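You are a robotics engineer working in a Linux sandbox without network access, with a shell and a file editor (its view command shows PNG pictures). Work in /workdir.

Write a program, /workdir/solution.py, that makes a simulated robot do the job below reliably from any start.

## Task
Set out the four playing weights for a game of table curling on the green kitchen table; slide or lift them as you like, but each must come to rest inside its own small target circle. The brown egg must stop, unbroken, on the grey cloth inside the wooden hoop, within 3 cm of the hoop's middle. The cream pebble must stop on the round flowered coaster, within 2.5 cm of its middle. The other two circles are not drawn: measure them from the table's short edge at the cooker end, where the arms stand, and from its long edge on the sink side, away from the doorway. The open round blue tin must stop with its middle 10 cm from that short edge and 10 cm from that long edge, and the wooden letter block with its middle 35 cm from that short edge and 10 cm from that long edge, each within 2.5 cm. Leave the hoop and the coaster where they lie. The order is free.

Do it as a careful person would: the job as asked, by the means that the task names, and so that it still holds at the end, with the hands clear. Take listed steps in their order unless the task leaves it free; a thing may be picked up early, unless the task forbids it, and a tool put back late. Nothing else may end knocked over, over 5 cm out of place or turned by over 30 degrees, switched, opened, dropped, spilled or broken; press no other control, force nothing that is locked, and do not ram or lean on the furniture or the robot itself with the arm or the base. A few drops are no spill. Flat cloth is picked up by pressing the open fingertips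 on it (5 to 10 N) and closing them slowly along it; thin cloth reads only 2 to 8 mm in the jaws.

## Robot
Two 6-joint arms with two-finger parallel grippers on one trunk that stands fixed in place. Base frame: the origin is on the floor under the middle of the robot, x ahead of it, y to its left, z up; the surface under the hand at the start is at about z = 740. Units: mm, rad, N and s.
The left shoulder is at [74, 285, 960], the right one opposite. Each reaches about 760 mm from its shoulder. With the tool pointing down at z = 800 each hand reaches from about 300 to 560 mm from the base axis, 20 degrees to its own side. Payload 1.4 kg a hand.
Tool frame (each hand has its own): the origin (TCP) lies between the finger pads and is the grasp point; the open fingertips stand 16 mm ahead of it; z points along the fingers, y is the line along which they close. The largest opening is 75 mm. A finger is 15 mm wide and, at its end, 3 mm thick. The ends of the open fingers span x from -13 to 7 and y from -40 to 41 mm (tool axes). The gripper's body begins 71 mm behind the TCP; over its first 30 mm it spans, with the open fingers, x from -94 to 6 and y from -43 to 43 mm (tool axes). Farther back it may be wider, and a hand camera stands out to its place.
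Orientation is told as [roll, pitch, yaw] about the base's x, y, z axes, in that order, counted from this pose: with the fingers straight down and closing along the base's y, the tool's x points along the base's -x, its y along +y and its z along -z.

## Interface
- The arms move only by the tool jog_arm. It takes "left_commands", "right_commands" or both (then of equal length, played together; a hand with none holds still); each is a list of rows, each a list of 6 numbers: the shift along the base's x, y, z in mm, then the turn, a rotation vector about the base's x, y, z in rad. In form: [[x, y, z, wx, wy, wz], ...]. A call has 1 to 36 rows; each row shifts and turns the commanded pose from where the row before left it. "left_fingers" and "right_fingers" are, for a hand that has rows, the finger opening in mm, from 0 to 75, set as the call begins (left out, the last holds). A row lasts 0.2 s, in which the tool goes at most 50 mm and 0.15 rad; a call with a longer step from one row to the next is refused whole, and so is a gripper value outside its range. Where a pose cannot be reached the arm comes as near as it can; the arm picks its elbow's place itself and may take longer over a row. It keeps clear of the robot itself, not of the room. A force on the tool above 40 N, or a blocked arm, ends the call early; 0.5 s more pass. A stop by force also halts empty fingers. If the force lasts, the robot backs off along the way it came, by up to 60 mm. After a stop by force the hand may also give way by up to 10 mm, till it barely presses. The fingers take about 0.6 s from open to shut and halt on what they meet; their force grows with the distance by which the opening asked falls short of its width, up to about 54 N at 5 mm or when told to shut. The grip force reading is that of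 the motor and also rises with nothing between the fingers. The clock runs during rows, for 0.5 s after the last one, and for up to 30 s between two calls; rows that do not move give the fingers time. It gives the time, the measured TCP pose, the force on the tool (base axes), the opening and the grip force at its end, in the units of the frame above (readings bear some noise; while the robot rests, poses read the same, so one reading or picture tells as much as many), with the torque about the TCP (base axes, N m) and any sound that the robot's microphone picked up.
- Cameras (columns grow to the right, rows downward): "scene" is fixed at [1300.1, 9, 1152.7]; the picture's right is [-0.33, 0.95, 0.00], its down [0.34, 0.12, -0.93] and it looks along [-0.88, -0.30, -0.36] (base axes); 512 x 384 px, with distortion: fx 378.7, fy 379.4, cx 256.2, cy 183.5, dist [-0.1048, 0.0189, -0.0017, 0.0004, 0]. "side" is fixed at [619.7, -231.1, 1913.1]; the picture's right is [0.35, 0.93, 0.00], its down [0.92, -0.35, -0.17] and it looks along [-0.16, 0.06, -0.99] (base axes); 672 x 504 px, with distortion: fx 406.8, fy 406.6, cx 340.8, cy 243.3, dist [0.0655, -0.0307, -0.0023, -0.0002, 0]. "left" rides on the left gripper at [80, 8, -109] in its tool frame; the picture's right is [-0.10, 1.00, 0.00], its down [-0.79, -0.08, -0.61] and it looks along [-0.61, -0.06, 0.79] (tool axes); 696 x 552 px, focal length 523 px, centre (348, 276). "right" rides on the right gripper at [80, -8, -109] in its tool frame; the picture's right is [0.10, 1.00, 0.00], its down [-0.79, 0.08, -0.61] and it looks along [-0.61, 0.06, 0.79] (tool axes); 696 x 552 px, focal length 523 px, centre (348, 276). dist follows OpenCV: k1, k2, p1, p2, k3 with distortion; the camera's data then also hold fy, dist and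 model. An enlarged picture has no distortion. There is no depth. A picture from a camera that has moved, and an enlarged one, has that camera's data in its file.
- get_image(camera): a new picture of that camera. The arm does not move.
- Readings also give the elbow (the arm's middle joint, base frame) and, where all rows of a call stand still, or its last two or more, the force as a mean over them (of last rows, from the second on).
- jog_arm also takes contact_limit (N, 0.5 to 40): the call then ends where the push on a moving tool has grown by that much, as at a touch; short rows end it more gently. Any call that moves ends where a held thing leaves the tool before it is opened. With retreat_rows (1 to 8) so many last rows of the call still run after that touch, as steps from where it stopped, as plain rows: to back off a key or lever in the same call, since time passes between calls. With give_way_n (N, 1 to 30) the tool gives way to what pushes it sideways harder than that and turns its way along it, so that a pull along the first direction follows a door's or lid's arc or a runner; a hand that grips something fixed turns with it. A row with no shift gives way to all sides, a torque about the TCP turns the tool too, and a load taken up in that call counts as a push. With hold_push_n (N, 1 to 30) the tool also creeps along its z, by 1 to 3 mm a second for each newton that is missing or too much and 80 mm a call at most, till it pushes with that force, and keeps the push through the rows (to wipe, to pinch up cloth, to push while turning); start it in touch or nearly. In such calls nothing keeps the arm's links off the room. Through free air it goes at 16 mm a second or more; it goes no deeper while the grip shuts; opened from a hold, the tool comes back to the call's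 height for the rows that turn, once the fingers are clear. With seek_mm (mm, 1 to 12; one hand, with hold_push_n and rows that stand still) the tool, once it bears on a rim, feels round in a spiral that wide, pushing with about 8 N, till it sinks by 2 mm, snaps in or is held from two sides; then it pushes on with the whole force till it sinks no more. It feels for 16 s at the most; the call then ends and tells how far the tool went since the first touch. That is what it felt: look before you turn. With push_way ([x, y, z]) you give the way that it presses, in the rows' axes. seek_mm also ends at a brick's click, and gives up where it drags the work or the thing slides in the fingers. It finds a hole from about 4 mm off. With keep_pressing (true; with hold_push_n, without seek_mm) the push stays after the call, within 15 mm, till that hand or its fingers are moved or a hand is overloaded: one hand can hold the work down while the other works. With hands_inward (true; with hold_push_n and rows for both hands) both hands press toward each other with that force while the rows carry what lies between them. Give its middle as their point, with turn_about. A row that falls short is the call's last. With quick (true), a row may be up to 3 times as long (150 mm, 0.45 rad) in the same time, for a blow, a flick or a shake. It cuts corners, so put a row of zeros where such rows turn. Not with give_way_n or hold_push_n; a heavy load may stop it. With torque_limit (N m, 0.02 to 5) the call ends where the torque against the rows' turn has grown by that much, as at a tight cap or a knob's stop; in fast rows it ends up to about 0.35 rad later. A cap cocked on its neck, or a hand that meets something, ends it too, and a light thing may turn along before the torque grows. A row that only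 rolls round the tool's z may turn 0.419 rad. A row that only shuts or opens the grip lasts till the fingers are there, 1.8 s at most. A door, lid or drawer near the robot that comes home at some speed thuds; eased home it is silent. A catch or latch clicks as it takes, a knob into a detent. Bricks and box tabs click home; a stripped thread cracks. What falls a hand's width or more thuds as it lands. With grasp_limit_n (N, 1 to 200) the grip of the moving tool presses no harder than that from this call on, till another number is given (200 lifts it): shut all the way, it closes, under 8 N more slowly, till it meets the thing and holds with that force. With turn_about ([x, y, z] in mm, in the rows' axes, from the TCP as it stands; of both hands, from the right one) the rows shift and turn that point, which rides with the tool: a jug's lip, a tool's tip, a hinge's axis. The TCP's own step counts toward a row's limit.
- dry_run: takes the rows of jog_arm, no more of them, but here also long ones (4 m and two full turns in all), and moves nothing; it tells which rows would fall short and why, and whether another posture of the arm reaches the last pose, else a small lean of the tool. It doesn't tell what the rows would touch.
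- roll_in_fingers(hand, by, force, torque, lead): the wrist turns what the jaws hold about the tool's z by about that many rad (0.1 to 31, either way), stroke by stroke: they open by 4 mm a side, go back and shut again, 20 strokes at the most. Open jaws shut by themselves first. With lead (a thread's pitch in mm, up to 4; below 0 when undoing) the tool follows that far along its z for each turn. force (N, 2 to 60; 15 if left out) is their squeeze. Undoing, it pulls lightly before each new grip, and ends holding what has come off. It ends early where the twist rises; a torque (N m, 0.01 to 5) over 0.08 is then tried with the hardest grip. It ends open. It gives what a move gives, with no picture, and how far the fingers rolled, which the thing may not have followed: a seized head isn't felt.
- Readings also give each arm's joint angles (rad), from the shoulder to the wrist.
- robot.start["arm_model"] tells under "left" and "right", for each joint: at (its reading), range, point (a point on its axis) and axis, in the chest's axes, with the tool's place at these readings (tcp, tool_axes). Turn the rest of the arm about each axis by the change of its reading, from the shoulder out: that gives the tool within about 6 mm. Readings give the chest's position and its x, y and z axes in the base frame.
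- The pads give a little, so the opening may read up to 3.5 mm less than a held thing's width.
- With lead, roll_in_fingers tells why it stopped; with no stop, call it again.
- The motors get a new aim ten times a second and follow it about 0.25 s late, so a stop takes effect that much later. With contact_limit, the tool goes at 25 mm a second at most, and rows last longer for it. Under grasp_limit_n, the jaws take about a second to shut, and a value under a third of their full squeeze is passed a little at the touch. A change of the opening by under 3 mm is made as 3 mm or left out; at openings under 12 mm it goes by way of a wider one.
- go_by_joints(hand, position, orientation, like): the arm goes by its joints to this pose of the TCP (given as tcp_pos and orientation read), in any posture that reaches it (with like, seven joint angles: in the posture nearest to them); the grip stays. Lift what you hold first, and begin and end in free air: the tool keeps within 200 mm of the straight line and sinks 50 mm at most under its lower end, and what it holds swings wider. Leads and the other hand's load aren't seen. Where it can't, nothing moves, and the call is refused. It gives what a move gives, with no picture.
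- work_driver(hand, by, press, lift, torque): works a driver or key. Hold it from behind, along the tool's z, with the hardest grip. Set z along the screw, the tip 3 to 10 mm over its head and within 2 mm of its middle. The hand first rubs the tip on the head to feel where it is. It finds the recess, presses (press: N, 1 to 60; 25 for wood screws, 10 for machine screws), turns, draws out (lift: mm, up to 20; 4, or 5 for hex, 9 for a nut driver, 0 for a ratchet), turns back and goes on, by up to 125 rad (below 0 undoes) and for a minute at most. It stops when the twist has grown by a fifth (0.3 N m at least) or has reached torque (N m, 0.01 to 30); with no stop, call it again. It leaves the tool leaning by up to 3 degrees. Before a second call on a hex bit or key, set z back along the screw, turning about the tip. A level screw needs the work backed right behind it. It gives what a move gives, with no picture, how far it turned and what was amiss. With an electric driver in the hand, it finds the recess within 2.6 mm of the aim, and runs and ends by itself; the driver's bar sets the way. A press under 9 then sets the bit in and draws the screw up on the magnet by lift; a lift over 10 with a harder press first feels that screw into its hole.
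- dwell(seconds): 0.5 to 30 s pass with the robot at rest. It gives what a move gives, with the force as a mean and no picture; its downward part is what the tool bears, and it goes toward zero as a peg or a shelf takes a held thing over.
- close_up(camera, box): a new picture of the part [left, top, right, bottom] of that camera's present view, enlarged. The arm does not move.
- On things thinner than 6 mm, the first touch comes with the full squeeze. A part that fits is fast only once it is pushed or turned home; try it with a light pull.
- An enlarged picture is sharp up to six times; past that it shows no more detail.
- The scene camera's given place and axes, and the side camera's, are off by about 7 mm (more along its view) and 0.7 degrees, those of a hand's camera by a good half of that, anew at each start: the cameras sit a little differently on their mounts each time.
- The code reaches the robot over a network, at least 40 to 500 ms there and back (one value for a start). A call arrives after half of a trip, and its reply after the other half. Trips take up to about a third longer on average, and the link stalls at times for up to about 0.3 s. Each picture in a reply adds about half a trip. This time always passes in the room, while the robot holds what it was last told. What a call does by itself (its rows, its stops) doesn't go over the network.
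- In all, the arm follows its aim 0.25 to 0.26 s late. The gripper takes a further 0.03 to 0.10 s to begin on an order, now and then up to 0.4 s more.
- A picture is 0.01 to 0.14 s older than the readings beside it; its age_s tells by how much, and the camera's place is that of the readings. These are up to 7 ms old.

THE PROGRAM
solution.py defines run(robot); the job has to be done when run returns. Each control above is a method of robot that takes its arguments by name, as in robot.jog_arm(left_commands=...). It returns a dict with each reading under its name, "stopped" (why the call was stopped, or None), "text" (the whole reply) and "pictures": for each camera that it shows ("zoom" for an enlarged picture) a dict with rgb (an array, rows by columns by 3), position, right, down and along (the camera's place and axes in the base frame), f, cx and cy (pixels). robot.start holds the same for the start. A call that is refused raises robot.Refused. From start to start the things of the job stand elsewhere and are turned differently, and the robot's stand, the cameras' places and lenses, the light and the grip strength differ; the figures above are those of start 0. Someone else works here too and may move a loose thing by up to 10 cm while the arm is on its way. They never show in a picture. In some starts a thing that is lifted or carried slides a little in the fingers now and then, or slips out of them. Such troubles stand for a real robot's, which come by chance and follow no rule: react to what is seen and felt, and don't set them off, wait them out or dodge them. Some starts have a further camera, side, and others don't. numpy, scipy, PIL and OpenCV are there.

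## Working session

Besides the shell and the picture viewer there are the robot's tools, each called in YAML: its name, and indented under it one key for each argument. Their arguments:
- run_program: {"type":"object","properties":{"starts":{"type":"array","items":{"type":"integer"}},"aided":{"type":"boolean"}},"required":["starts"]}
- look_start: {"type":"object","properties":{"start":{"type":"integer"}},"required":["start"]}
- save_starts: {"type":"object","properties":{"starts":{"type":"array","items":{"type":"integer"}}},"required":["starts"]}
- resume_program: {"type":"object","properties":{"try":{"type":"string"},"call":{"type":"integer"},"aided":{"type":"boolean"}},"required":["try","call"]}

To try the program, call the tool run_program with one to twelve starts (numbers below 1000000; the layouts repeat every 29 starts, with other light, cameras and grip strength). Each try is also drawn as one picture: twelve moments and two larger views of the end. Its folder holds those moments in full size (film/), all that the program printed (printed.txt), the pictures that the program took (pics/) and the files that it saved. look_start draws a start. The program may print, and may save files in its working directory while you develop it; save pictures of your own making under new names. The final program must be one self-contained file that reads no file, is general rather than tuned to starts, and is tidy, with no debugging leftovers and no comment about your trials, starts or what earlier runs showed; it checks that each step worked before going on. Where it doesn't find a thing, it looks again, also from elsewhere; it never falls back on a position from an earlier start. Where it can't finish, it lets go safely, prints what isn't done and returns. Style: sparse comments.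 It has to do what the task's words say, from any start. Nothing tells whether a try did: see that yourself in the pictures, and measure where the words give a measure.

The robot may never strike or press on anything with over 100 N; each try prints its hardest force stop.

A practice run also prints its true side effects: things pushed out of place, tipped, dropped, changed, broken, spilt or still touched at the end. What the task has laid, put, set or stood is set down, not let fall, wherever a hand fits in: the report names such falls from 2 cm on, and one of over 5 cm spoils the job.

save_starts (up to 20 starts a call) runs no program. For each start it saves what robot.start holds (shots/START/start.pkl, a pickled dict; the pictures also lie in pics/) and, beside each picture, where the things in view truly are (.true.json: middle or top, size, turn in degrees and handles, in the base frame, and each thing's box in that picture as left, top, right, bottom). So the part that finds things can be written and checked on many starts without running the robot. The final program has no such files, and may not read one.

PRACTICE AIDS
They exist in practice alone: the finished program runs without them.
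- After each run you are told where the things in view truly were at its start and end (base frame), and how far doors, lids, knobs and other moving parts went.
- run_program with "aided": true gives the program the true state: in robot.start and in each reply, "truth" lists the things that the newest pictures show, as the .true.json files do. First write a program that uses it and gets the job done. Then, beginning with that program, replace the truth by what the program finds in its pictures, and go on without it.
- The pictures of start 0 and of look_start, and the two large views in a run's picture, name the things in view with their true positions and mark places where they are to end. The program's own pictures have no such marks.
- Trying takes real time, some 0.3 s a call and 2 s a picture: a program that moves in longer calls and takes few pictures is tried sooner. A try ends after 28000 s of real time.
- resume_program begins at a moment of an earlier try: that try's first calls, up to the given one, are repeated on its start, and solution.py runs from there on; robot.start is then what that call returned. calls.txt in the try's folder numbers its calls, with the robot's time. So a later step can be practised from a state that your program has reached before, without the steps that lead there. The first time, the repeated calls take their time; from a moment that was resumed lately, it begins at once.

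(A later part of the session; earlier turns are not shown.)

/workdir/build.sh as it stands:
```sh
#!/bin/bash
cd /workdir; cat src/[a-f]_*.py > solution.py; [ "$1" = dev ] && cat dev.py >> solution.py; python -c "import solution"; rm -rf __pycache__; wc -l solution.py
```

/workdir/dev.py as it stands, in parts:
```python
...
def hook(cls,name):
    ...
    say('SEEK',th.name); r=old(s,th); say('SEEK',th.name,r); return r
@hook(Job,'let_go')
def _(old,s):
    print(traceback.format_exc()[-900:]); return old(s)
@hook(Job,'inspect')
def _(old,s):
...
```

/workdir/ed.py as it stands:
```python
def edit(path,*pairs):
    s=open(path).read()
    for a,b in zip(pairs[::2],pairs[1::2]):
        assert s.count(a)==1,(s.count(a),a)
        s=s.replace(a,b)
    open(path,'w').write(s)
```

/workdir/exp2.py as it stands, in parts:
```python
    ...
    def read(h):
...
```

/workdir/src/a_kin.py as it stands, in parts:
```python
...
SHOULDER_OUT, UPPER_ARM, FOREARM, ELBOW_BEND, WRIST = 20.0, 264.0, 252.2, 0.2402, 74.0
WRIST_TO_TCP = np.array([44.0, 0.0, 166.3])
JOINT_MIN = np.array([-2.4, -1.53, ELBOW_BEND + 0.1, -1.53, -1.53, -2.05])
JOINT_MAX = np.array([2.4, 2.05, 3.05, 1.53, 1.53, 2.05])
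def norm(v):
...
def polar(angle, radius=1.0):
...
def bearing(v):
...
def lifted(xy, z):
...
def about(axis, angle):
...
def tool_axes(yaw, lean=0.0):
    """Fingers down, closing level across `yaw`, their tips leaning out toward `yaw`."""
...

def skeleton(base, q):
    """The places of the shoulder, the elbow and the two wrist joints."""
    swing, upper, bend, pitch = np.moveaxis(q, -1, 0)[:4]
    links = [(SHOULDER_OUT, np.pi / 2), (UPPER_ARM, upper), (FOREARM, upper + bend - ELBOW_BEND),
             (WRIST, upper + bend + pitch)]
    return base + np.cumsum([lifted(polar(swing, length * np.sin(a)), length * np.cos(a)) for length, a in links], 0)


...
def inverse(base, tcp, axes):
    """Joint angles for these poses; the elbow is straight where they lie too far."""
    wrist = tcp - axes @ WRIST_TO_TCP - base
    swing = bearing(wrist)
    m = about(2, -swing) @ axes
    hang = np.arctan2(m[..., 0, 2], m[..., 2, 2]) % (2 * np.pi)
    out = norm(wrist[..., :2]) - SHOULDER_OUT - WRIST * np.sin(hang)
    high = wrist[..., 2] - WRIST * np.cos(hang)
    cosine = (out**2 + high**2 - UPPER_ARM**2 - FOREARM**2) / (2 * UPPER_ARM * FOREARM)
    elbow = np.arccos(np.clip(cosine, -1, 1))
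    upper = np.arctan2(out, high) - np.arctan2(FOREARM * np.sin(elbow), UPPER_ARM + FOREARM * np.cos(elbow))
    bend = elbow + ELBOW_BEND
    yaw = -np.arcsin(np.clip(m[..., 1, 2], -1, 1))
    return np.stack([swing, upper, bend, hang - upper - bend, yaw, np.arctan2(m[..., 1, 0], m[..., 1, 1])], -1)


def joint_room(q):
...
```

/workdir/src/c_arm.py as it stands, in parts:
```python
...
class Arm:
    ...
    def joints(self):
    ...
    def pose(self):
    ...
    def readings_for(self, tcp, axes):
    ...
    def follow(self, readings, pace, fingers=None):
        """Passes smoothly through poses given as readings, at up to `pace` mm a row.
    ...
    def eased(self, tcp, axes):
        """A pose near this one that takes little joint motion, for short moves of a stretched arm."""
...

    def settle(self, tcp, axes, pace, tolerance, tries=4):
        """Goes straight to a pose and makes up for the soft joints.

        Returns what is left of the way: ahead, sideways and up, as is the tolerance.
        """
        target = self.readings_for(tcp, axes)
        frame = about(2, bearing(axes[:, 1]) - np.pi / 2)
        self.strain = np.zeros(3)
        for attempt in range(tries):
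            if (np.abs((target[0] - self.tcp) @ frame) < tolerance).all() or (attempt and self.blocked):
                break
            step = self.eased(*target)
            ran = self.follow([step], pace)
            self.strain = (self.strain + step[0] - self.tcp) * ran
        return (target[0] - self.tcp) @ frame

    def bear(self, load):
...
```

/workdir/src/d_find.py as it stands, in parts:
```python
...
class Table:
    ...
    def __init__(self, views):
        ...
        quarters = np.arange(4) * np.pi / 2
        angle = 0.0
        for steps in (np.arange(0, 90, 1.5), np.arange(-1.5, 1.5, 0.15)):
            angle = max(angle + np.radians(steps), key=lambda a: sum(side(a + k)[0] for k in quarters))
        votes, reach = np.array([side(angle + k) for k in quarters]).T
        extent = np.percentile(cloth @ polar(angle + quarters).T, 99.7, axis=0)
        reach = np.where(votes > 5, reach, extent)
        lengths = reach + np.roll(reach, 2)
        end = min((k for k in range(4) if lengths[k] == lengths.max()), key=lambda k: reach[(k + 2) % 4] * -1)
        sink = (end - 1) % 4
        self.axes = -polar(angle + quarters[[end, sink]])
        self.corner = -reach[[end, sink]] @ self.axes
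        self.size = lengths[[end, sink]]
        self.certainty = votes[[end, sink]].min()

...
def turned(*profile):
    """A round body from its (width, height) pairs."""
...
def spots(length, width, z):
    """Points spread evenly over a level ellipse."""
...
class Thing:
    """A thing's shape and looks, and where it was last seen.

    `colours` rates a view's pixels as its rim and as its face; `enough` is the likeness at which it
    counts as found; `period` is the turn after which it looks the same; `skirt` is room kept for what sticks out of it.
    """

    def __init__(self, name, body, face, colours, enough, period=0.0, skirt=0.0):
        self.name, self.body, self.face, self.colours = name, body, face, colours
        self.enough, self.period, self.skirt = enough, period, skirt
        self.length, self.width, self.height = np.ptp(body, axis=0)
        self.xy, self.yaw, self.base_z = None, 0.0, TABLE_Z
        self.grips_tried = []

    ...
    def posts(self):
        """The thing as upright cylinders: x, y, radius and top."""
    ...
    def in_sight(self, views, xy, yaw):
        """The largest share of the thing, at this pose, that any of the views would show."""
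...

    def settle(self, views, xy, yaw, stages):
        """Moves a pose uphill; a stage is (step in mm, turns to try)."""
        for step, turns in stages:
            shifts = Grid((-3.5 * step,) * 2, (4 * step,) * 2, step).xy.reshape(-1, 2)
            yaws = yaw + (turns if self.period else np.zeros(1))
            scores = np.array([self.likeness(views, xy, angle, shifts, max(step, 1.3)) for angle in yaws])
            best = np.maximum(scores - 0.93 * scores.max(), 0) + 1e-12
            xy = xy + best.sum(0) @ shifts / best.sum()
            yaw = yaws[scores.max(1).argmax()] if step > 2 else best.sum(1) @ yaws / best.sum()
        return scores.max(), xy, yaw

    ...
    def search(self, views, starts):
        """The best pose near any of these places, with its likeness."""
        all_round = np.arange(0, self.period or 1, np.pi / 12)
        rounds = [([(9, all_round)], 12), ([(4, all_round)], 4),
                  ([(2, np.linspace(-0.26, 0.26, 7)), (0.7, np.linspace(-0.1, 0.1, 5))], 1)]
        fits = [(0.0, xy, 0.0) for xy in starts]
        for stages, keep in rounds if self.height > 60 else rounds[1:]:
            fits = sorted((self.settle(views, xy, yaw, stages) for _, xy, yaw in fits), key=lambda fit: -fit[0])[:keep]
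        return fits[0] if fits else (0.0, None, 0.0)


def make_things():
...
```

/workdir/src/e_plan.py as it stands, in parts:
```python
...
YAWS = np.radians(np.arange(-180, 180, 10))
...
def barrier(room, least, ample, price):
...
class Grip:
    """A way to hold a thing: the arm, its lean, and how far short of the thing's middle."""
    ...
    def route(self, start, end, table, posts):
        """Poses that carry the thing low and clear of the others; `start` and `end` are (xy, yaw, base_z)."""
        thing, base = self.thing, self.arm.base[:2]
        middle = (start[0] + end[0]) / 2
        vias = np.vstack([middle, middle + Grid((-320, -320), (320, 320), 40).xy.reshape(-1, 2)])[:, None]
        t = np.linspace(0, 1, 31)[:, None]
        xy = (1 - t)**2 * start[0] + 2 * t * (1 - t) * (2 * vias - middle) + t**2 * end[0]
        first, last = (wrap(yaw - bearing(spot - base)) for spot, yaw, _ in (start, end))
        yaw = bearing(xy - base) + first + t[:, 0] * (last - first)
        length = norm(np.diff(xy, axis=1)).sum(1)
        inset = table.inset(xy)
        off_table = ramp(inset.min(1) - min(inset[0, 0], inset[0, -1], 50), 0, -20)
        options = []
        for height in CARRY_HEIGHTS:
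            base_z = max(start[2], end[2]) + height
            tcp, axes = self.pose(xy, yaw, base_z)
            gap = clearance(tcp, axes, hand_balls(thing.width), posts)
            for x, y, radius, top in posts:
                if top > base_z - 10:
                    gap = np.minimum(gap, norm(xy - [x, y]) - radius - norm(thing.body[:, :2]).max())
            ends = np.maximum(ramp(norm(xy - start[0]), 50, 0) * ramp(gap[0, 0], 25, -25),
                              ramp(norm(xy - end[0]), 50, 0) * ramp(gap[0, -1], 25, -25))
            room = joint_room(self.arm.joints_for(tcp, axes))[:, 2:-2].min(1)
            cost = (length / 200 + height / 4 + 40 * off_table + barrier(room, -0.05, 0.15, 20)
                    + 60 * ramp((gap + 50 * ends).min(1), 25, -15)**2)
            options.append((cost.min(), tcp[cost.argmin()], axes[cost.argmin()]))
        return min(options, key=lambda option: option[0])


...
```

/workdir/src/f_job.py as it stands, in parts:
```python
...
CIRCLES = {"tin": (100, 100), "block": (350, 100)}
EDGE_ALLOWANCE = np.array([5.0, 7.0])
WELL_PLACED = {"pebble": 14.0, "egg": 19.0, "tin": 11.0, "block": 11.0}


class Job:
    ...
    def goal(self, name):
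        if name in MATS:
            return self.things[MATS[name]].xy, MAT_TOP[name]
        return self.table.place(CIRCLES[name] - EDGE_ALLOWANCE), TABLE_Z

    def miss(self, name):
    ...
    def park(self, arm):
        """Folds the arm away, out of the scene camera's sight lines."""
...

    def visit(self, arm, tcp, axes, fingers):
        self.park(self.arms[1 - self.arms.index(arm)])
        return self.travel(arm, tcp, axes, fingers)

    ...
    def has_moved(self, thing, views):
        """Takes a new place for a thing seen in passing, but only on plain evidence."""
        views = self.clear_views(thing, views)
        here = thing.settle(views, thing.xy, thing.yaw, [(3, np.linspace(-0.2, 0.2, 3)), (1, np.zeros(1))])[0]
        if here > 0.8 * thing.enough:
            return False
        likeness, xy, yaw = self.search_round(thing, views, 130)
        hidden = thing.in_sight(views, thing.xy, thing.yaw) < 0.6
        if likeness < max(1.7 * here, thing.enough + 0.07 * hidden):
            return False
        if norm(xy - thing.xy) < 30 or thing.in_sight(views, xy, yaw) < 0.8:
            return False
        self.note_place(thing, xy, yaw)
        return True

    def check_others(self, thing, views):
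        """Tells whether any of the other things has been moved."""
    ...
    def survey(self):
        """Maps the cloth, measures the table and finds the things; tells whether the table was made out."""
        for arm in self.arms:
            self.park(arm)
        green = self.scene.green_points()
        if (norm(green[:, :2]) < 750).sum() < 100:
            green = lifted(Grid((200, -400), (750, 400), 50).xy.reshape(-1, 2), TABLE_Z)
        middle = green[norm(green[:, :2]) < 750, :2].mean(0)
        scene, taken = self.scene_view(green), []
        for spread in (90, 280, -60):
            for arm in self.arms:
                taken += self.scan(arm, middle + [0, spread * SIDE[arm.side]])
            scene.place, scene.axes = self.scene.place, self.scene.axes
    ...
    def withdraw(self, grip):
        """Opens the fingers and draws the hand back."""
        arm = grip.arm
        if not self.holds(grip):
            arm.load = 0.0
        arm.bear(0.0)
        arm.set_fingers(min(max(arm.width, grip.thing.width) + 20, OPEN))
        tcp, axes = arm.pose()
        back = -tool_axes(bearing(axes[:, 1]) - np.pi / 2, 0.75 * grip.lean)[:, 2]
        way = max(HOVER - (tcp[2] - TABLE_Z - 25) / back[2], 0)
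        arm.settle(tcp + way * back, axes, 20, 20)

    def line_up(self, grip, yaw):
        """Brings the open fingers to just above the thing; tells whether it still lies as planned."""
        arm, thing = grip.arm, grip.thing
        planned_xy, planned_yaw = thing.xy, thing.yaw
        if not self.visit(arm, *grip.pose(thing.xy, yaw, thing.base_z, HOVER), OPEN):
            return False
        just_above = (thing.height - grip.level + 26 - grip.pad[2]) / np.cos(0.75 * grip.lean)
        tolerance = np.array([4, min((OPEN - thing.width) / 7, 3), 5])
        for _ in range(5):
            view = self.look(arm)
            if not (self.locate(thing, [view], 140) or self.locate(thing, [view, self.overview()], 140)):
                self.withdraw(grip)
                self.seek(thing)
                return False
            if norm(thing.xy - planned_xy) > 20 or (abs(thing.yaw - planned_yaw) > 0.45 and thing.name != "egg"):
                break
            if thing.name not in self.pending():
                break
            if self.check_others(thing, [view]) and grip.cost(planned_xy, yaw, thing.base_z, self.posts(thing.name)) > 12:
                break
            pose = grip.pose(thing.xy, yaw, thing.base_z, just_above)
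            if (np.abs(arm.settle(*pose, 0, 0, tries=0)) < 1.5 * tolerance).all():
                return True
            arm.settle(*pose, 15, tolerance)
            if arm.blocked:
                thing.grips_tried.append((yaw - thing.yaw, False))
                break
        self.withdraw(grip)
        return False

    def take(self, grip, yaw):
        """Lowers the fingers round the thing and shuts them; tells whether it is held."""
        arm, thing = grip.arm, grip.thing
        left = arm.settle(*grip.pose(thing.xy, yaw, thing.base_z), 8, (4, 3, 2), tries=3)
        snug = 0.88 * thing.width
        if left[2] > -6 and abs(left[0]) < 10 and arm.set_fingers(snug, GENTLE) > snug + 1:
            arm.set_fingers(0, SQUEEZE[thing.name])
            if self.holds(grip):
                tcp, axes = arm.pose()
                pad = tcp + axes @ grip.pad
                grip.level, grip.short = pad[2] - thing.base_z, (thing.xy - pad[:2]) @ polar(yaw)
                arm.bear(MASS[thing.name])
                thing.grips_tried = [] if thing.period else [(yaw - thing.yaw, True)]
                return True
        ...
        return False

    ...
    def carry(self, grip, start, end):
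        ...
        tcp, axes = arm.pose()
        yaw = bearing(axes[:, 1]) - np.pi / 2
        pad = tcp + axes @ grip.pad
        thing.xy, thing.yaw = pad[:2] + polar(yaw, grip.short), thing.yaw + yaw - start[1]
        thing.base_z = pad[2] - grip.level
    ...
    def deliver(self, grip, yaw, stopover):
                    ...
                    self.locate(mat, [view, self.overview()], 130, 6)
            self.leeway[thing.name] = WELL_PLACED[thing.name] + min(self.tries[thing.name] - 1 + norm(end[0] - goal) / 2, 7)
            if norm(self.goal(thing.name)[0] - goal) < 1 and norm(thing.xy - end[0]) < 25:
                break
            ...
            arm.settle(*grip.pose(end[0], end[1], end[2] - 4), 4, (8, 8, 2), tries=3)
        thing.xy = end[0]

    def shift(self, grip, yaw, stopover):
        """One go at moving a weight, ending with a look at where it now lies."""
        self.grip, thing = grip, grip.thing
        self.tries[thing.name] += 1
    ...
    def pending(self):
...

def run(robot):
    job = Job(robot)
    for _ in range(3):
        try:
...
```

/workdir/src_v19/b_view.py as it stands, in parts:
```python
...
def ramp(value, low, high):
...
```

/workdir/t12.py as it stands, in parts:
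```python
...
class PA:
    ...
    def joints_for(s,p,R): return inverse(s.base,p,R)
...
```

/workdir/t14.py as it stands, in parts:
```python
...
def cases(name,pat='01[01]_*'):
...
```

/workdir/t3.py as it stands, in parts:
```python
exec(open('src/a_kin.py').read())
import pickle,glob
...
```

```bash
cd /workdir && python - <<'E'
from ed import edit
edit('src/a_kin.py','''JOINT_MIN = np.array([-2.4, -1.53, ELBOW_BEND + 0.1,''','''LEAST_CROOK = 0.24
JOINT_MIN = np.array([-2.4, -1.53, ELBOW_BEND + LEAST_CROOK + 0.03,''',
'the elbow is straight where they lie too far','the elbow stays a little crooked even where they lie too far',
'np.clip(cosine, -1, 1)','np.clip(cosine, -1, np.cos(LEAST_CROOK))')
edit('src/e_plan.py','''            room = joint_room(self.arm.joints_for(tcp, axes))[:, 2:-2].min(1)
            cost = (length / 200 + height / 4 + 40 * off_table + barrier(room, -0.05, 0.15, 20)
                    + 60 * ramp((gap + 50 * ends).min(1), 25, -15)**2)
''','''            cramped = (ramp(joint_room(self.arm.joints_for(tcp, axes)), 0.15, -0.03)**3).mean(1)
            cost = (length * (0.005 + cramped) + height / 4 + 40 * off_table
                    + 60 * ramp((gap + 50 * ends).min(1), 25, -15)**2)
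''')
E
./build.sh dev; cat t12.py
```

```text
1541 solution.py
exec(open('off.py').read())
class PA:
    def __init__(s,side): s.side=side; s.base=np.array([60,300.*SIDE[side],960])
    def joints_for(s,p,R): return inverse(s.base,p,R)
arms=[PA(h) for h in SIDE]
for s in map(int,sys.argv[1:] or range(29)):
    T={}
    for k in glob.glob('shots/*'):
        if int(k[6:])%29==s: T.update(tc.load(int(k[6:]))[1])
    T.update(tc.load(s)[1])
    o,R=tc.tabframe(T); tb=Table.__new__(Table); tb.corner=(o+R@[-427.5,308.5,0])[:2]; tb.axes=R[:2,:2].T*[[1],[-1]]; tb.size=np.array([855,617.])
    th=make_things()
    for n,t in th.items():
        tr=T.get(dict(NAMES,mug='mug',bowl='cereal bowl')[n])
        if tr: t.xy=tpos(tr)[:2]-(R[:2,0]*18 if n=='mug' else 0); t.yaw=np.radians(tr['yaw'])
    th['bowl'].xy=(o+R@[285,120,0])[:2]
    if any(th[n].xy is None for n in NAMES): print(s,'missing',[n for n in NAMES if th[n].xy is None]); continue
    G=dict(pebble=(th['coaster'].xy,744),egg=(th['hoop'].xy,744),tin=(tb.place([96,94]),740),block=(tb.place([346,94]),740))
    todo=list(G); line=f'{s:2d}'; t0=time.time()
    for it in range(9):
        if not todo: break
        P=lambda n:ROBOT_POSTS+[p for m,t in th.items() if m!=n and t.xy is not None and m!=dict(egg='hoop',pebble='coaster').get(n) for p in t.posts()]
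        legs=[]
        for n in todo:
            legs.append((plan_move(th[n],*G[n],arms,tb,P(n)),n))
            if legs[-1][0][0]<9: break
        (c,g,yaw,stop),n=min(legs,key=lambda l:l[0][0]); t=th[n]
        if c==np.inf: line+=f' STUCK {todo}'; break
        end=(*stop,740) if stop else (*g.best_place(*G[n],P(n))[1:],G[n][1])
        rc,tcp,ax=g.route((t.xy,yaw,740),end,tb,P(n))
        line+=f" | {n[:3]} {g.arm.side[0].upper()}{np.degrees(g.lean):.0f}{'s%d'%g.short if g.short else ''} c{c:.1f}{'*' if stop else ' m%d'%round(norm(end[0]-G[n][0])) if norm(end[0]-G[n][0])>1 else ''} r{rc:.0f}h{tcp[0,2]-g.pose(t.xy,yaw,740)[0][2]:.0f}"
        t.xy=end[0]; t.yaw+=end[1]-yaw; t.base_z=end[2]
        if not stop: todo.remove(n)
    print(line,'%.1fs'%(time.time()-t0))
```

```bash
cd /workdir && sed -i 's/if legs\[-1\]\[0\]\[0\]<9: break/if legs[-1][0][0]<45: break/; s/(c,g,yaw,stop),n=min(legs,key=lambda l:l\[0\]\[0\])/(c,g,yaw,stop),n=legs[-1] if legs[-1][0][0]<45 else min(legs,key=lambda l:l[0][0])/' t12.py && export OMP_NUM_THREADS=1; (python t12.py $(seq 0 14) > /tmp/o1 2>&1 & python t12.py $(seq 15 28) > /tmp/o2 2>&1; wait); cat /tmp/o1 /tmp/o2 | python -c "
import sys,re
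for l in sys.stdin:
    p=l.split('|'); print(p[0],'|'.join(x for x in p[1:] if 'peb' in x or 'STUCK' in x or float(re.search(r' c([\d.]+)',x)[1])>8 or float(re.search(r' r([\d.inf]+)h',x)[1])>9).strip())"
```

```text
 0  peb R28 c2.0 r5h20
 1  peb L35s7 c5.4 r5h20 | tin L0 c0.0 r10h16
 2  peb L35 c13.7* r5h16 | peb R35s7 c3.9 r5h20
 3  peb L35 c12.0* r10h30 | peb R20 c1.0 r5h20
 4  peb R35 c2.5 r5h20
 5  peb L56s12 c34.5* r7h16 | peb R41 c4.7 r4h20
 6  peb R28 c1.7 r5h20
 7  peb L41s7 c5.8 r5h20
 8  peb L50 c7.6 r5h20
 9  peb L41 c9.4 r5h20
10  peb R50 c9.8 r5h20
11  peb R20 c0.8 r5h20
12  peb L0 c0.5 r5h20
13  peb R56s7 c17.7 r5h20
14  peb R50 c15.5 r6h20
15  peb R35 c2.8 r5h20
16  peb L50 c8.7 r5h20
17  peb L50s7 c9.1 r5h20
18  peb R46 c6.0 r5h20
19  peb L46 c6.4 r5h20
20  peb L10 c0.8 r5h20
21  peb L28 c2.3 r5h20
22  peb L41 c16.3* r5h16 | peb R41 c4.5 r5h20
23  peb R50 c8.5 r5h20
24  peb L46 c8.8 r5h20 | egg R0 c0.1 r11h20
25  peb L35 c2.7 r5h20
26  peb R35 c2.6 r5h20
27  peb R35 c6.4 r6h20
28  peb L56s12 c21.3 m5 r5h20
```

```bash
cd /workdir && cat > t21.py <<'E'
from t14 import *
C=[c for p in ('018*','019*','021*','022*') for c in cases('pebble',p) if c[1].rgb.shape[1]<900]
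def stat(th,label):
    R=[]
    for tag,v,t,yaw,bz in C:
        v.cache.clear(); th.base_z=bz
        if th.in_sight([v],t,yaw)<0.6 or norm(lifted(t,760)-v.place)>260: continue
        s,xy,y=th.search([v],[t]); sight=lifted(t,bz+th.height/2)-v.place; a=polar(bearing(sight)); el=np.degrees(np.arcsin(-sight[2]/norm(sight)))
        R.append((el,norm(sight),s,(xy-t)@a,(xy-t)@[-a[1],a[0]],tag)); v.cache.clear()
    A=np.array([r[:5] for r in R]); o=[label]
    for nm,m in (('low',A[:,0]<30),('mid',(A[:,0]>=30)&(A[:,0]<45)),('top',A[:,0]>=45)):
        o.append(f'{nm} n{m.sum()} s {A[m,2].min():.2f}/{np.median(A[m,2]):.2f} al {A[m,3].mean():.1f}±{A[m,3].std():.1f} lat ±{A[m,4].std():.1f}')
    print(' | '.join(o)); print('   ',[(r[5][:3]+r[5][9:],round(r[0]),round(r[3])) for r in R if abs(r[3])>6])
if __name__=='__main__': stat(make_things()['pebble'],'now')
E
python t21.py
```

```text
bash:  4049 Killed                     python t21.py
```

```bash
cd /workdir && sed -i "s/ if c\[1\].rgb.shape\[1\]<900\]/ if c[1].rgb.shape[1]<900 and norm(lifted(c[2],760)-c[1].place)<230 and P.in_sight([c[1]],c[2],c[3])>0.6]/; 1a P=make_things()['pebble']" t21.py && python t21.py
```

```text
now | low n55 s 0.36/0.49 al 1.5±3.8 lat ±1.0 | mid n29 s 0.33/0.46 al -0.6±2.5 lat ±1.7 | top n1 s 0.43/0.43 al -3.4±0.0 lat ±0.0
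    [('01813:16', 11, 7), ('0185:18', 16, 15), ('01928:20', 15, -6), ('0219:21', 13, 6), ('02214:17', 18, 6), ('0229:17', 17, 10), ('0229:18', 17, 11)]
```

```bash
cd /workdir && python - <<'E'
from ed import edit
edit('src/f_job.py','''            if thing.name not in self.pending():
                break
''','''            # A low view judges distance poorly.
            thing.xy = thing.xy - polar(yaw, (thing.xy - planned_xy) @ polar(yaw) * ramp(grip.lean, 0.45, 1.1))
            if thing.name not in self.pending():
                break
''')
E
./build.sh dev
```

```text
1543 solution.py
```

run_program:
  starts: [34,42,57,30,33]
  aided: true

```text
start 34: the program ran to its end; ended at 286 s after 153 calls; force stops 0; side effects: none; picture: runs/025_start34/film.png
truly, at the start (base frame, mm): egg middle [343.0, 26.0, 761.0], turned 27.0 degrees; darning hoop middle [315.0, -155.0, 744.0], turned -85.0 degrees; pebble middle [737.0, 68.0, 761.0], turned 0.0 degrees; cork coaster middle [675.0, -141.0, 742.0], turned 26.0 degrees; tin of silver polish middle [444.0, 61.0, 748.0], turned -81.0 degrees; kitchen table top [625.0, -200.0, 740.0], turned 0.0 degrees; alphabet block middle [564.0, -54.0, 758.0], turned 36.0 degrees
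truly, at the end (base frame, mm): egg middle [322.0, -154.0, 762.0], turned 31.0 degrees; darning hoop middle [315.0, -155.0, 744.0], turned -85.0 degrees; pebble middle [675.0, -142.0, 765.0], turned 15.0 degrees; cork coaster middle [675.0, -141.0, 742.0], turned 26.0 degrees; tin of silver polish middle [291.0, 19.0, 748.0], turned -50.0 degrees; kitchen table top [625.0, -200.0, 740.0], turned 0.0 degrees; alphabet block middle [543.0, 14.0, 758.0], turned 41.0 degrees
TRUE [1, 7, 4, 2] tries [2, 1, 2, 1] seeks 0 fails 0 odd 0 miss [3.0, 3.0, 3.0, 4.0] cpu 89 mem 574

start 42: the program ran to its end; ended at 267 s after 143 calls; force stops 0; side effects: none; picture: runs/025_start42/film.png
truly, at the start (base frame, mm): egg middle [351.0, 108.0, 761.0], turned -46.0 degrees; darning hoop middle [321.0, -143.0, 744.0], turned 4.0 degrees; pebble middle [610.0, 13.0, 761.0], turned 0.0 degrees; cork coaster middle [726.0, -43.0, 742.0], turned -166.0 degrees; tin of silver polish middle [463.0, 139.0, 748.0], turned -92.0 degrees; kitchen table top [625.0, -150.0, 740.0], turned 0.0 degrees; alphabet block middle [387.0, 26.0, 758.0], turned 70.0 degrees; mug middle [770.0, -244.0, 787.0], turned 0.0 degrees
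truly, at the end (base frame, mm): egg middle [329.0, -144.0, 760.0], turned -66.0 degrees; darning hoop middle [321.0, -143.0, 744.0], turned 4.0 degrees; pebble middle [723.0, -45.0, 765.0], turned 19.0 degrees; cork coaster middle [727.0, -43.0, 742.0], turned -166.0 degrees; tin of silver polish middle [291.0, 70.0, 748.0], turned -48.0 degrees; kitchen table top [625.0, -150.0, 740.0], turned 0.0 degrees; alphabet block middle [545.0, 65.0, 758.0], turned 60.0 degrees
TRUE [4, 8, 5, 3] tries [1, 1, 3, 1] seeks 0 fails 0 odd 0 miss [7.0, 9.0, 2.0, 6.0] cpu 85 mem 573

start 57: the program ran to its end; ended at 252 s after 151 calls; force stops 0; side effects: none; picture: runs/025_start57/film.png
truly, at the start (base frame, mm): egg middle [236.0, 143.0, 761.0], turned 20.0 degrees; darning hoop middle [398.0, -156.0, 744.0], turned -143.0 degrees; pebble middle [664.0, 163.0, 761.0], turned 0.0 degrees; cork coaster middle [708.0, -18.0, 742.0], turned 71.0 degrees; tin of silver polish middle [294.0, 57.0, 748.0], turned 69.0 degrees; kitchen table top [625.0, -100.0, 740.0], turned 0.0 degrees; alphabet block middle [490.0, 16.0, 758.0], turned 48.0 degrees
truly, at the end (base frame, mm): egg middle [402.0, -162.0, 761.0], turned -8.0 degrees; darning hoop middle [398.0, -156.0, 744.0], turned -143.0 degrees; pebble middle [702.0, -15.0, 765.0], turned -32.0 degrees; cork coaster middle [708.0, -18.0, 742.0], turned 71.0 degrees; tin of silver polish middle [288.0, 118.0, 748.0], turned 48.0 degrees; kitchen table top [625.0, -100.0, 740.0], turned 0.0 degrees; alphabet block middle [541.0, 115.0, 758.0], turned 71.0 degrees
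TRUE [7, 7, 5, 2] tries [1, 1, 2, 2] seeks 1 fails 3 odd 0 miss [12.0, 2.0, 3.0, 1.0] cpu 89 mem 576

start 30: the program ran to its end; ended at 234 s after 142 calls; force stops 0; side effects: none; picture: runs/025_start30/film.png
truly, at the start (base frame, mm): egg middle [353.0, 163.0, 761.0], turned -61.0 degrees; darning hoop middle [296.0, -146.0, 744.0], turned -28.0 degrees; pebble middle [517.0, 59.0, 761.0], turned 0.0 degrees; cork coaster middle [655.0, 72.0, 742.0], turned -154.0 degrees; tin of silver polish middle [479.0, 164.0, 748.0], turned 70.0 degrees; kitchen table top [625.0, -100.0, 740.0], turned 0.0 degrees; alphabet block middle [392.0, 80.0, 758.0], turned 134.0 degrees
truly, at the end (base frame, mm): egg middle [299.0, -146.0, 762.0], turned -62.0 degrees; darning hoop middle [296.0, -146.0, 744.0], turned -28.0 degrees; pebble middle [657.0, 74.0, 765.0], turned -21.0 degrees; cork coaster middle [655.0, 72.0, 742.0], turned -154.0 degrees; tin of silver polish middle [292.0, 118.0, 748.0], turned 50.0 degrees; kitchen table top [625.0, -100.0, 740.0], turned 0.0 degrees; alphabet block middle [541.0, 114.0, 758.0], turned 159.0 degrees
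TRUE [3, 3, 3, 2] tries [1, 1, 1, 1] seeks 1 fails 1 odd 1 miss [4.0, 3.0, 1.0, 2.0] cpu 81 mem 574

start 33: the program ran to its end; ended at 239 s after 151 calls; force stops 0; side effects: none; picture: runs/025_start33/film.png
truly, at the start (base frame, mm): egg middle [432.0, -189.0, 761.0], turned 95.0 degrees; darning hoop middle [286.0, -243.0, 744.0], turned -140.0 degrees; pebble middle [605.0, -24.0, 761.0], turned 0.0 degrees; cork coaster middle [668.0, -223.0, 742.0], turned 48.0 degrees; tin of silver polish middle [429.0, 57.0, 748.0], turned 78.0 degrees; kitchen table top [625.0, -150.0, 740.0], turned 0.0 degrees; alphabet block middle [478.0, -312.0, 758.0], turned 6.0 degrees
truly, at the end (base frame, mm): egg middle [294.0, -238.0, 760.0], turned 28.0 degrees; darning hoop middle [286.0, -243.0, 744.0], turned -140.0 degrees; pebble middle [673.0, -225.0, 765.0], turned 1.0 degrees; cork coaster middle [667.0, -223.0, 742.0], turned 48.0 degrees; tin of silver polish middle [293.0, 67.0, 748.0], turned 50.0 degrees; kitchen table top [625.0, -150.0, 740.0], turned 0.0 degrees; alphabet block middle [547.0, 68.0, 758.0], turned 40.0 degrees
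TRUE [6, 9, 2, 5] tries [1, 1, 3, 1] seeks 0 fails 0 odd 0 miss [3.0, 10.0, 2.0, 8.0] cpu 91 mem 578
```

```bash
cd /workdir && python sm.py 025; python res.py 025 | cut -c1-220
```

```text
start30 | peb L35s7y0 w58 reach | egg L10y-59 w42 | tin L0y-20 w65 | blo L10y-47 w35 | I f-blo seek-block
start33 | peb R35y9 w58 | egg R0y85 w41 | tin L0y-30 NO74 | tin L0y-70 NO74 | tin L0y-10 w65 | blo R35y12 w35 | I
start34 | peb L56s20y-17* mv-peb81 | peb R53s7y6 w58 route10.6h34 | egg R0y26 w42 | tin L10y-30 NO74 | tin L0y-80 w65 | blo R28y39 w35 | I BAD-tin14@284.7
start42 | peb R56s7y1 w58 | egg L10y-42 w42 | tin L0y-20 mv-tin86 | tin L0y-60 NO75 | tin L0y-100 w66 | blo L20y-19 w35 | I
start57 | peb L56s16y2 w57 BAD-blo40@100.3 f-coa f-coa | egg R10y54 w47 | tin L0y-50 NO74 | tin L0y-10 w66 | blo L20y-44 mv-blo40 | blo L20y-43 w35 | I f-blo seek-block
025_start30 p45 n25 xy2.5 z-0.3±2.7(-7..5) p15 n6 xy2.1 z-1.4±2.6(-4..3) p8 n5 xy2.0 z-0.1±1.4(-3..1) p10 n5 xy2.1 z3.0±1.5(0..5) p22 n10 xy1.5 z-1.1±3.0(-5..5) [ 0.2  1.   1.6  1.1 -0.4 -0.2]
025_start33 p45 n26 xy2.8 z-0.9±2.7(-7..5) p15 n7 xy2.3 z-1.1±2.3(-5..3) p8 n8 xy1.3 z-5.3±6.0(-13..2) p10 n5 xy2.6 z3.0±5.3(-1..13) p22 n9 xy2.3 z-2.1±1.5(-6..-0) p6 n2 xy0.7 z0.5±0.2(0..1) [ 0.3  1.1  3.6  2.3 -0.7  0.
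025_start34 p45 n28 xy2.1 z-0.9±3.0(-8..4) p15 n6 xy1.2 z-0.8±1.1(-2..1) p8 n9 xy1.6 z-1.9±4.4(-8..3) p10 n8 xy2.4 z3.2±6.1(-5..15) p22 n8 xy2.0 z-3.6±2.8(-9..-1) p6 n1 xy1.4 z-4.9±0.0(-5..-5) [ 0.5  0.8  4.4  3.  -1.3  
025_start42 p45 n25 xy2.6 z-0.8±2.7(-10..4) p15 n6 xy1.6 z-0.6±1.8(-4..1) p8 n7 xy1.7 z-2.3±2.6(-6..1) p10 n5 xy2.2 z2.3±1.4(0..4) p22 n7 xy2.7 z-2.0±1.0(-3..-0) p6 n2 xy1.2 z0.3±0.6(-0..1) [-0.   4.  -1.1 -2.3  0.4  0.3
025_start57 p45 n29 xy2.4 z-0.1±3.0(-10..5) p15 n6 xy1.5 z-0.4±1.0(-2..1) p8 n5 xy1.2 z-2.2±3.9(-10..0) p10 n6 xy1.7 z3.0±2.1(0..7) p22 n8 xy1.9 z-0.9±2.6(-5..4) p6 n1 xy0.5 z1.1±0.0(1..1) [0.8 2.1 6.4 3.  0.4 0.2]
```

```bash
cd /workdir && cp -r src src_v25 && python - <<'E'
from ed import edit
edit('src/c_arm.py',
'''    def settle(self, tcp, axes, pace, tolerance, tries=4):
        """Goes straight to a pose and makes up for the soft joints.

        Returns what is left of the way: ahead, sideways and up, as is the tolerance.
        """
        target = self.readings_for(tcp, axes)
        frame = about(2, bearing(axes[:, 1]) - np.pi / 2)
        self.strain = np.zeros(3)
        for attempt in range(tries):
            if (np.abs((target[0] - self.tcp) @ frame) < tolerance).all() or (attempt and self.blocked):
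                break
            step = self.eased(*target)
            ran = self.follow([step], pace)
            self.strain = (self.strain + step[0] - self.tcp) * ran
        return (target[0] - self.tcp) @ frame
''','''    def way_to(self, tcp, axes):
        """What is left of the way to a pose: ahead, sideways and up."""
        return (self.readings_for(tcp, axes)[0] - self.tcp) @ about(2, heading(axes))

    def settle(self, tcp, axes, pace, tolerance, tries=4):
        """Goes straight to a pose and makes up for the soft joints."""
        self.strain = np.zeros(3)
        for again in range(tries):
            if (np.abs(self.way_to(tcp, axes)) < tolerance).all() or (again and self.blocked):
                break
            step = self.eased(*self.readings_for(tcp, axes))
            ran = self.follow([step], pace)
            self.strain = self.strain + step[0] - self.tcp if ran else np.zeros(3)
''')
edit('src/a_kin.py','''def skeleton(''','''def heading(axes):
    return bearing(axes[:, 1]) - np.pi / 2


def skeleton(''')
edit('src/d_find.py','def settle(self, views','def refine(self, views','self.settle(views','self.refine(views',
'end = min((k for k in range(4) if lengths[k] == lengths.max()), key=lambda k: reach[(k + 2) % 4] * -1)','end = min((k for k in range(4) if lengths[k] == lengths.max()), key=lambda k: reach[k])')
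edit('src/f_job.py','thing.settle(views','thing.refine(views',
'''EDGE_ALLOWANCE = np.array([5.0, 7.0])
WELL_PLACED = {"pebble": 14.0, "egg": 19.0, "tin": 11.0, "block": 11.0}
''','''AIM_OFFSET = np.array([-5.0, -7.0])  # a little toward the table's corner, well inside the circle
WELL_PLACED = {"pebble": 13.0, "egg": 18.0, "tin": 9.0, "block": 9.0}
''','CIRCLES[name] - EDGE_ALLOWANCE','CIRCLES[name] + AIM_OFFSET',
'np.abs(arm.settle(*pose, 0, 0, tries=0))','np.abs(arm.way_to(*pose))',
'''        left = arm.settle(*grip.pose(thing.xy, yaw, thing.base_z), 8, (4, 3, 2), tries=3)
        snug = 0.88 * thing.width
        if left[2] > -6 and abs(left[0]) < 10 and''','''        pose = grip.pose(thing.xy, yaw, thing.base_z)
        arm.settle(*pose, 8, (4, 3, 2), tries=3)
        ahead, _, up = arm.way_to(*pose)
        snug = 0.88 * thing.width
        if up > -6 and abs(ahead) < 10 and''',
'tool_axes(bearing(axes[:, 1]) - np.pi / 2, 0.75','tool_axes(heading(axes), 0.75',
'''        yaw = bearing(axes[:, 1]) - np.pi / 2
        pad = tcp + axes @ grip.pad
''','''        yaw, pad = heading(axes), tcp + axes @ grip.pad
''',
'''            self.leeway[thing.name] = WELL_PLACED[thing.name] + min(self.tries[thing.name] - 1 + norm(end[0] - goal) / 2, 7)
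''','',
'''        thing.xy = end[0]
''','''        thing.xy = end[0]
        if not stopover:
            wider = self.leeway[thing.name] + 1 + norm(end[0] - goal) / 2
            self.leeway[thing.name] = min(wider, WELL_PLACED[thing.name] + 8)
''',
'''    def visit(self''','''    def park_both(self):
        for arm in self.arms:
            self.park(arm)

    def visit(self''',
'''        for arm in self.arms:
            self.park(arm)
        green =''','''        self.park_both()
        green =''',
'''        for arm in self.arms:
            self.park(arm)
        overview =''','''        self.park_both()
        overview =''')
s=open('src/f_job.py').read()
s=s[:s.index('\n\ndef run(robot)')]+'''
    def report(self):
        if self.cloth is None:
            print("Not done: the table could not be made out, so nothing was moved.")
            return
        for name in self.pending():
            if self.miss(name) == np.inf:
                print(f"Not done: the {name} or its target was not found.")
            else:
                print(f"Not done: the {name} is {self.miss(name):.0f} mm off its mark.")


def attempt(step):
    try:
        step()
    except Exception as fault:
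        print(f"A step was cut short: {fault!r}")
        return False
    return True


def run(robot):
    job = Job(robot)
    for _ in range(3):
        if attempt(job.work):
            break
        attempt(job.let_go)
    attempt(job.park_both)
    job.report()
'''
open('src/f_job.py','w').write(s)
edit('dev.py',"""@hook(Job,'let_go')
def _(old,s):
    print(traceback.format_exc()[-900:]); return old(s)
""","""@hook(Job,'work')
def _(old,s):
    try: return old(s)
    except Exception: print(traceback.format_exc()[-900:]); raise
""")
E
./build.sh; awk 'length>120{print FILENAME":"FNR": "$0}' src/*.py; python -m pyflakes solution.py 2>&1 | head -3
```

```text
1463 solution.py
src/c_arm.py:200:             corners = np.array([[(x, sign * (state.width / 2 + y), z) for x in (FINGER_FACE_X, back) for y in (0, thick)]
src/d_find.py:200:         before, points, after = (np.column_stack([np.interp((np.arange(48) + lead) * run[-1] / 48, run, c, period=run[-1])
src/d_find.py:251:             rim, face = (np.minimum(cv2.filter2D(flat[..., k] * seen, -1, kernel / kernel.sum()) / (shares[k] + 0.05), 1)
src/d_find.py:271:         Thing("bowl", turned((70, 0), (118, 22), (142, 46), (150, 68)), spots(90, 90, 22), bowl_colours, 0.15, skirt=15),
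src/e_plan.py:17:         gaps = np.minimum(gaps, np.where((beside > 0) & (above > 0), np.hypot(beside, above), np.maximum(beside, above)))
src/e_plan.py:67:         misses = np.vstack([[0, 0], *(polar(bearing(self.arm.base[:2] - goal) + YAWS[::6], far) for far in (5, 10, 15))])
src/e_plan.py:112:     grips = [Grip(arm, thing, lean, short) for arm in arms for lean in LEANS for short in shorts if lean > 0.6 or not short]
src/f_job.py:261:             if self.check_others(thing, [view]) and grip.cost(planned_xy, yaw, thing.base_z, self.posts(thing.name)) > 12:
python3.13: No module named pyflakes
```

```bash
cd /workdir && python - <<'E'
from ed import edit
edit('src/c_arm.py','''            corners = np.array([[(x, sign * (state.width / 2 + y), z) for x in (FINGER_FACE_X, back) for y in (0, thick)]
''','''            corners = np.array([[(x, sign * (state.width / 2 + y), z)
                                 for x in (FINGER_FACE_X, back) for y in (0, thick)]
''')
edit('src/d_find.py','''        before, points, after = (np.column_stack([np.interp((np.arange(48) + lead) * run[-1] / 48, run, c, period=run[-1])
                                                  for c in loop.T]) for lead in (0.2, 0.5, 0.8))
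''','''        marks = (np.arange(48) + np.array([[0.2], [0.5], [0.8]])) * run[-1] / 48
        before, points, after = np.stack([np.interp(marks, run, column) for column in loop.T], -1)
''','''            rim, face = (np.minimum(cv2.filter2D(flat[..., k] * seen, -1, kernel / kernel.sum()) / (shares[k] + 0.05), 1)
                         for k, kernel in enumerate(kernels))
''','''            sums = [cv2.filter2D(flat[..., k] * seen, -1, kernel / kernel.sum()) for k, kernel in enumerate(kernels)]
            rim, face = np.minimum(np.array(sums) / (np.array(shares) + 0.05), 1)
''','''        Thing("bowl", turned((70, 0), (118, 22), (142, 46), (150, 68)), spots(90, 90, 22), bowl_colours, 0.15, skirt=15),
''','''        Thing("bowl", turned((70, 0), (118, 22), (142, 46), (150, 68)), spots(90, 90, 22), bowl_colours, 0.15,
              skirt=15),
''','''    `colours` rates a view's pixels as its rim and as its face; `enough` is the likeness at which it
    counts as found; `period` is the turn after which it looks the same; `skirt` is room kept for what sticks out of it.
''','''    `colours` rates a view's pixels as its rim and as its face; `enough` is the likeness at which it counts as
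    found; `period` is the turn after which it looks the same; `skirt` is room kept for what sticks out of it.
''')
edit('src/e_plan.py','''        gaps = np.minimum(gaps, np.where((beside > 0) & (above > 0), np.hypot(beside, above), np.maximum(beside, above)))
''','''        off_edge = (beside > 0) & (above > 0)
        gaps = np.minimum(gaps, np.where(off_edge, np.hypot(beside, above), np.maximum(beside, above)))
''','''        misses = np.vstack([[0, 0], *(polar(bearing(self.arm.base[:2] - goal) + YAWS[::6], far) for far in (5, 10, 15))])
''','''        ways = bearing(self.arm.base[:2] - goal) + YAWS[::6]
        misses = np.vstack([[0, 0], *(polar(ways, far) for far in (5, 10, 15))])
''','''    grips = [Grip(arm, thing, lean, short) for arm in arms for lean in LEANS for short in shorts if lean > 0.6 or not short]
''','''    grips = [Grip(arm, thing, lean, short)
             for arm in arms for lean in LEANS for short in shorts if lean > 0.6 or not short]
''')
edit('src/f_job.py','''            if self.check_others(thing, [view]) and grip.cost(planned_xy, yaw, thing.base_z, self.posts(thing.name)) > 12:
''','''            others_moved = self.check_others(thing, [view])
            if others_moved and grip.cost(planned_xy, yaw, thing.base_z, self.posts(thing.name)) > 12:
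''')
E
./build.sh; awk 'length>120' solution.py; python - <<'E'
import re,collections
s=open('/workdir/solution.py').read()
c=collections.Counter(re.findall(r'[A-Za-z_]\w*',re.sub(r'""".*?"""','',s,flags=re.S)))
names=set(re.findall(r'def (\w+)',s))|set(re.findall(r'^([A-Z_]+) =',s,flags=re.M))|set(re.findall(r'self\.(\w+)',s))
print([n for n in names if c[n]<2])
E
sed -n '/^    def withdraw/,$p' solution.py
```

```text
1469 solution.py
['at']
    def withdraw(self, grip):
        """Opens the fingers and draws the hand back."""
        arm = grip.arm
        if not self.holds(grip):
            arm.load = 0.0
        arm.bear(0.0)
        arm.set_fingers(min(max(arm.width, grip.thing.width) + 20, OPEN))
        tcp, axes = arm.pose()
        back = -tool_axes(heading(axes), 0.75 * grip.lean)[:, 2]
        way = max(HOVER - (tcp[2] - TABLE_Z - 25) / back[2], 0)
        arm.settle(tcp + way * back, axes, 20, 20)

    def line_up(self, grip, yaw):
        """Brings the open fingers to just above the thing; tells whether it still lies as planned."""
        arm, thing = grip.arm, grip.thing
        planned_xy, planned_yaw = thing.xy, thing.yaw
        if not self.visit(arm, *grip.pose(thing.xy, yaw, thing.base_z, HOVER), OPEN):
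            return False
        just_above = (thing.height - grip.level + 26 - grip.pad[2]) / np.cos(0.75 * grip.lean)
        tolerance = np.array([4, min((OPEN - thing.width) / 7, 3), 5])
        for _ in range(5):
            view = self.look(arm)
            if not (self.locate(thing, [view], 140) or self.locate(thing, [view, self.overview()], 140)):
                self.withdraw(grip)
                self.seek(thing)
                return False
            if norm(thing.xy - planned_xy) > 20 or (abs(thing.yaw - planned_yaw) > 0.45 and thing.name != "egg"):
                break
            # A low view judges distance poorly.
            thing.xy = thing.xy - polar(yaw, (thing.xy - planned_xy) @ polar(yaw) * ramp(grip.lean, 0.45, 1.1))
            if thing.name not in self.pending():
                break
            others_moved = self.check_others(thing, [view])
            if others_moved and grip.cost(planned_xy, yaw, thing.base_z, self.posts(thing.name)) > 12:
                break
            pose = grip.pose(thing.xy, yaw, thing.base_z, just_above)
            if (np.abs(arm.way_to(*pose)) < 1.5 * tolerance).all():
                return True
            arm.settle(*pose, 15, tolerance)
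            if arm.blocked:
                thing.grips_tried.append((yaw - thing.yaw, False))
                break
        self.withdraw(grip)
        return False

    def take(self, grip, yaw):
        """Lowers the fingers round the thing and shuts them; tells whether it is held."""
        arm, thing = grip.arm, grip.thing
        pose = grip.pose(thing.xy, yaw, thing.base_z)
        arm.settle(*pose, 8, (4, 3, 2), tries=3)
        ahead, _, up = arm.way_to(*pose)
        snug = 0.88 * thing.width
        if up > -6 and abs(ahead) < 10 and arm.set_fingers(snug, GENTLE) > snug + 1:
            arm.set_fingers(0, SQUEEZE[thing.name])
            if self.holds(grip):
                tcp, axes = arm.pose()
                pad = tcp + axes @ grip.pad
                grip.level, grip.short = pad[2] - thing.base_z, (thing.xy - pad[:2]) @ polar(yaw)
                arm.bear(MASS[thing.name])
                thing.grips_tried = [] if thing.period else [(yaw - thing.yaw, True)]
                return True
        thing.grips_tried.append((yaw - thing.yaw, False))
        return False

    @staticmethod
    def holds(grip):
        return 0.7 * grip.thing.width < grip.arm.width < min(grip.thing.length + 12, OPEN - 3)

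    def carry(self, grip, start, end):
        """Carries the held thing to just above `end`, or till it is lost; returns the hand's yaw."""
        arm, thing = grip.arm, grip.thing
        _, tcp, axes = grip.route(start, end, self.table, self.posts(thing.name))
        arm.settle(tcp[0], axes[0], 10, (8, 8, 4))
        legs = int(norm(np.diff(tcp, axis=0)).sum() // 130) + 1
        for leg in np.array_split(np.arange(1, len(tcp)), legs):
            if self.holds(grip):
                arm.follow([arm.readings_for(tcp[i], axes[i]) for i in leg], 22)
        tcp, axes = arm.pose()
        yaw, pad = heading(axes), tcp + axes @ grip.pad
        thing.xy, thing.yaw = pad[:2] + polar(yaw, grip.short), thing.yaw + yaw - start[1]
        thing.base_z = pad[2] - grip.level
        return yaw

    def deliver(self, grip, yaw, stopover):
        """Carries the held thing to its goal or stopover and lowers it till it rests."""
        arm, thing = grip.arm, grip.thing
        start = end = (thing.xy, yaw, thing.base_z)
        self.check_others(thing, [self.overview()])
        for _ in range(3):
            goal, base_z = self.goal(thing.name)
            cost, *spot = grip.best_place(goal, base_z, self.posts(thing.name))
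            if not stopover and cost == np.inf:
                break
            end = (*stopover, TABLE_Z) if stopover else (*spot, base_z)
            yaw = self.carry(grip, start, end)
            if not self.holds(grip):
                return
            view = self.look(arm, thing)
            if stopover:
                break
            if thing.name in MATS:
                mat = self.things[MATS[thing.name]]
                if not self.locate(mat, [view], 0, 6):
                    self.locate(mat, [view, self.overview()], 130, 6)
            if norm(self.goal(thing.name)[0] - goal) < 1 and norm(thing.xy - end[0]) < 25:
                break
            start = (thing.xy, yaw, end[2])
        arm.settle(*grip.pose(end[0], end[1], end[2] + 13), 6, (4, 4, 12), tries=2)
        if self.holds(grip):
            arm.settle(*grip.pose(end[0], end[1], end[2] - 4), 4, (8, 8, 2), tries=3)
        thing.xy = end[0]
        if not stopover:
            wider = self.leeway[thing.name] + 1 + norm(end[0] - goal) / 2
            self.leeway[thing.name] = min(wider, WELL_PLACED[thing.name] + 8)

    def shift(self, grip, yaw, stopover):
        """One go at moving a weight, ending with a look at where it now lies."""
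        self.grip, thing = grip, grip.thing
        self.tries[thing.name] += 1
        if not self.line_up(grip, yaw):
            return
        if self.take(grip, yaw):
            self.deliver(grip, yaw, stopover)
        self.withdraw(grip)
        self.note_place(thing, thing.xy, thing.yaw)
        view = self.look(grip.arm)
        if not self.locate(thing, [view], 140):
            self.seek(thing)

    def pending(self):
        return [name for name in SQUEEZE if self.miss(name) > self.leeway[name]]

    def next_leg(self):
        legs = []
        for name in self.pending():
            if self.miss(name) < np.inf and self.tries[name] < 12:
                legs.append(plan_move(self.things[name], *self.goal(name), self.arms, self.table, self.posts(name)))
                if legs[-1][0] < 45 and self.tries[name] < 4:
                    return legs[-1]
        return min((leg for leg in legs if leg[0] < np.inf), key=lambda leg: leg[0], default=None)

    def inspect(self):
        """With the hands clear, makes sure that everything still lies where it was left."""
        self.park_both()
        overview = self.overview()
        for thing in self.known("mug", "bowl"):
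            if thing.name == "coaster":
                doubtful = self.has_moved(thing, [overview])
            else:
                seen = copy.copy(thing)
                doubtful = not self.locate(seen, [overview], 0) or norm(seen.xy - thing.xy) > 16
            if doubtful:
                self.seek(thing)

    def let_go(self):
        """After a fault, sets down what is held and draws the hand back."""
        if self.grip:
            arm = self.grip.arm
            if arm.load:
                tcp, axes = arm.pose()
                drop = (tcp + axes @ self.grip.pad)[2] - self.grip.level - TABLE_Z
                arm.settle(tcp - (drop + 2) * UP, axes, 4, (10, 10, 2), tries=2)
            self.withdraw(self.grip)

    def work(self):
        if self.cloth is None and not self.survey():
            return
        for _ in range(3):
            for name in (*MATS.values(), *SQUEEZE):
                if self.things[name].xy is None:
                    self.seek(self.things[name])
            while leg := self.next_leg():
                self.shift(*leg[1:])
            self.inspect()
            if not self.pending():
                break

    def report(self):
        if self.cloth is None:
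            print("Not done: the table could not be made out, so nothing was moved.")
            return
        for name in self.pending():
            if self.miss(name) == np.inf:
                print(f"Not done: the {name} or its target was not found.")
            else:
                print(f"Not done: the {name} is {self.miss(name):.0f} mm off its mark.")


def attempt(step):
    try:
        step()
    except Exception as fault:
        print(f"A step was cut short: {fault!r}")
        return False
    return True


def run(robot):
    job = Job(robot)
    for _ in range(3):
        if attempt(job.work):
            break
        attempt(job.let_go)
    attempt(job.park_both)
    job.report()
```

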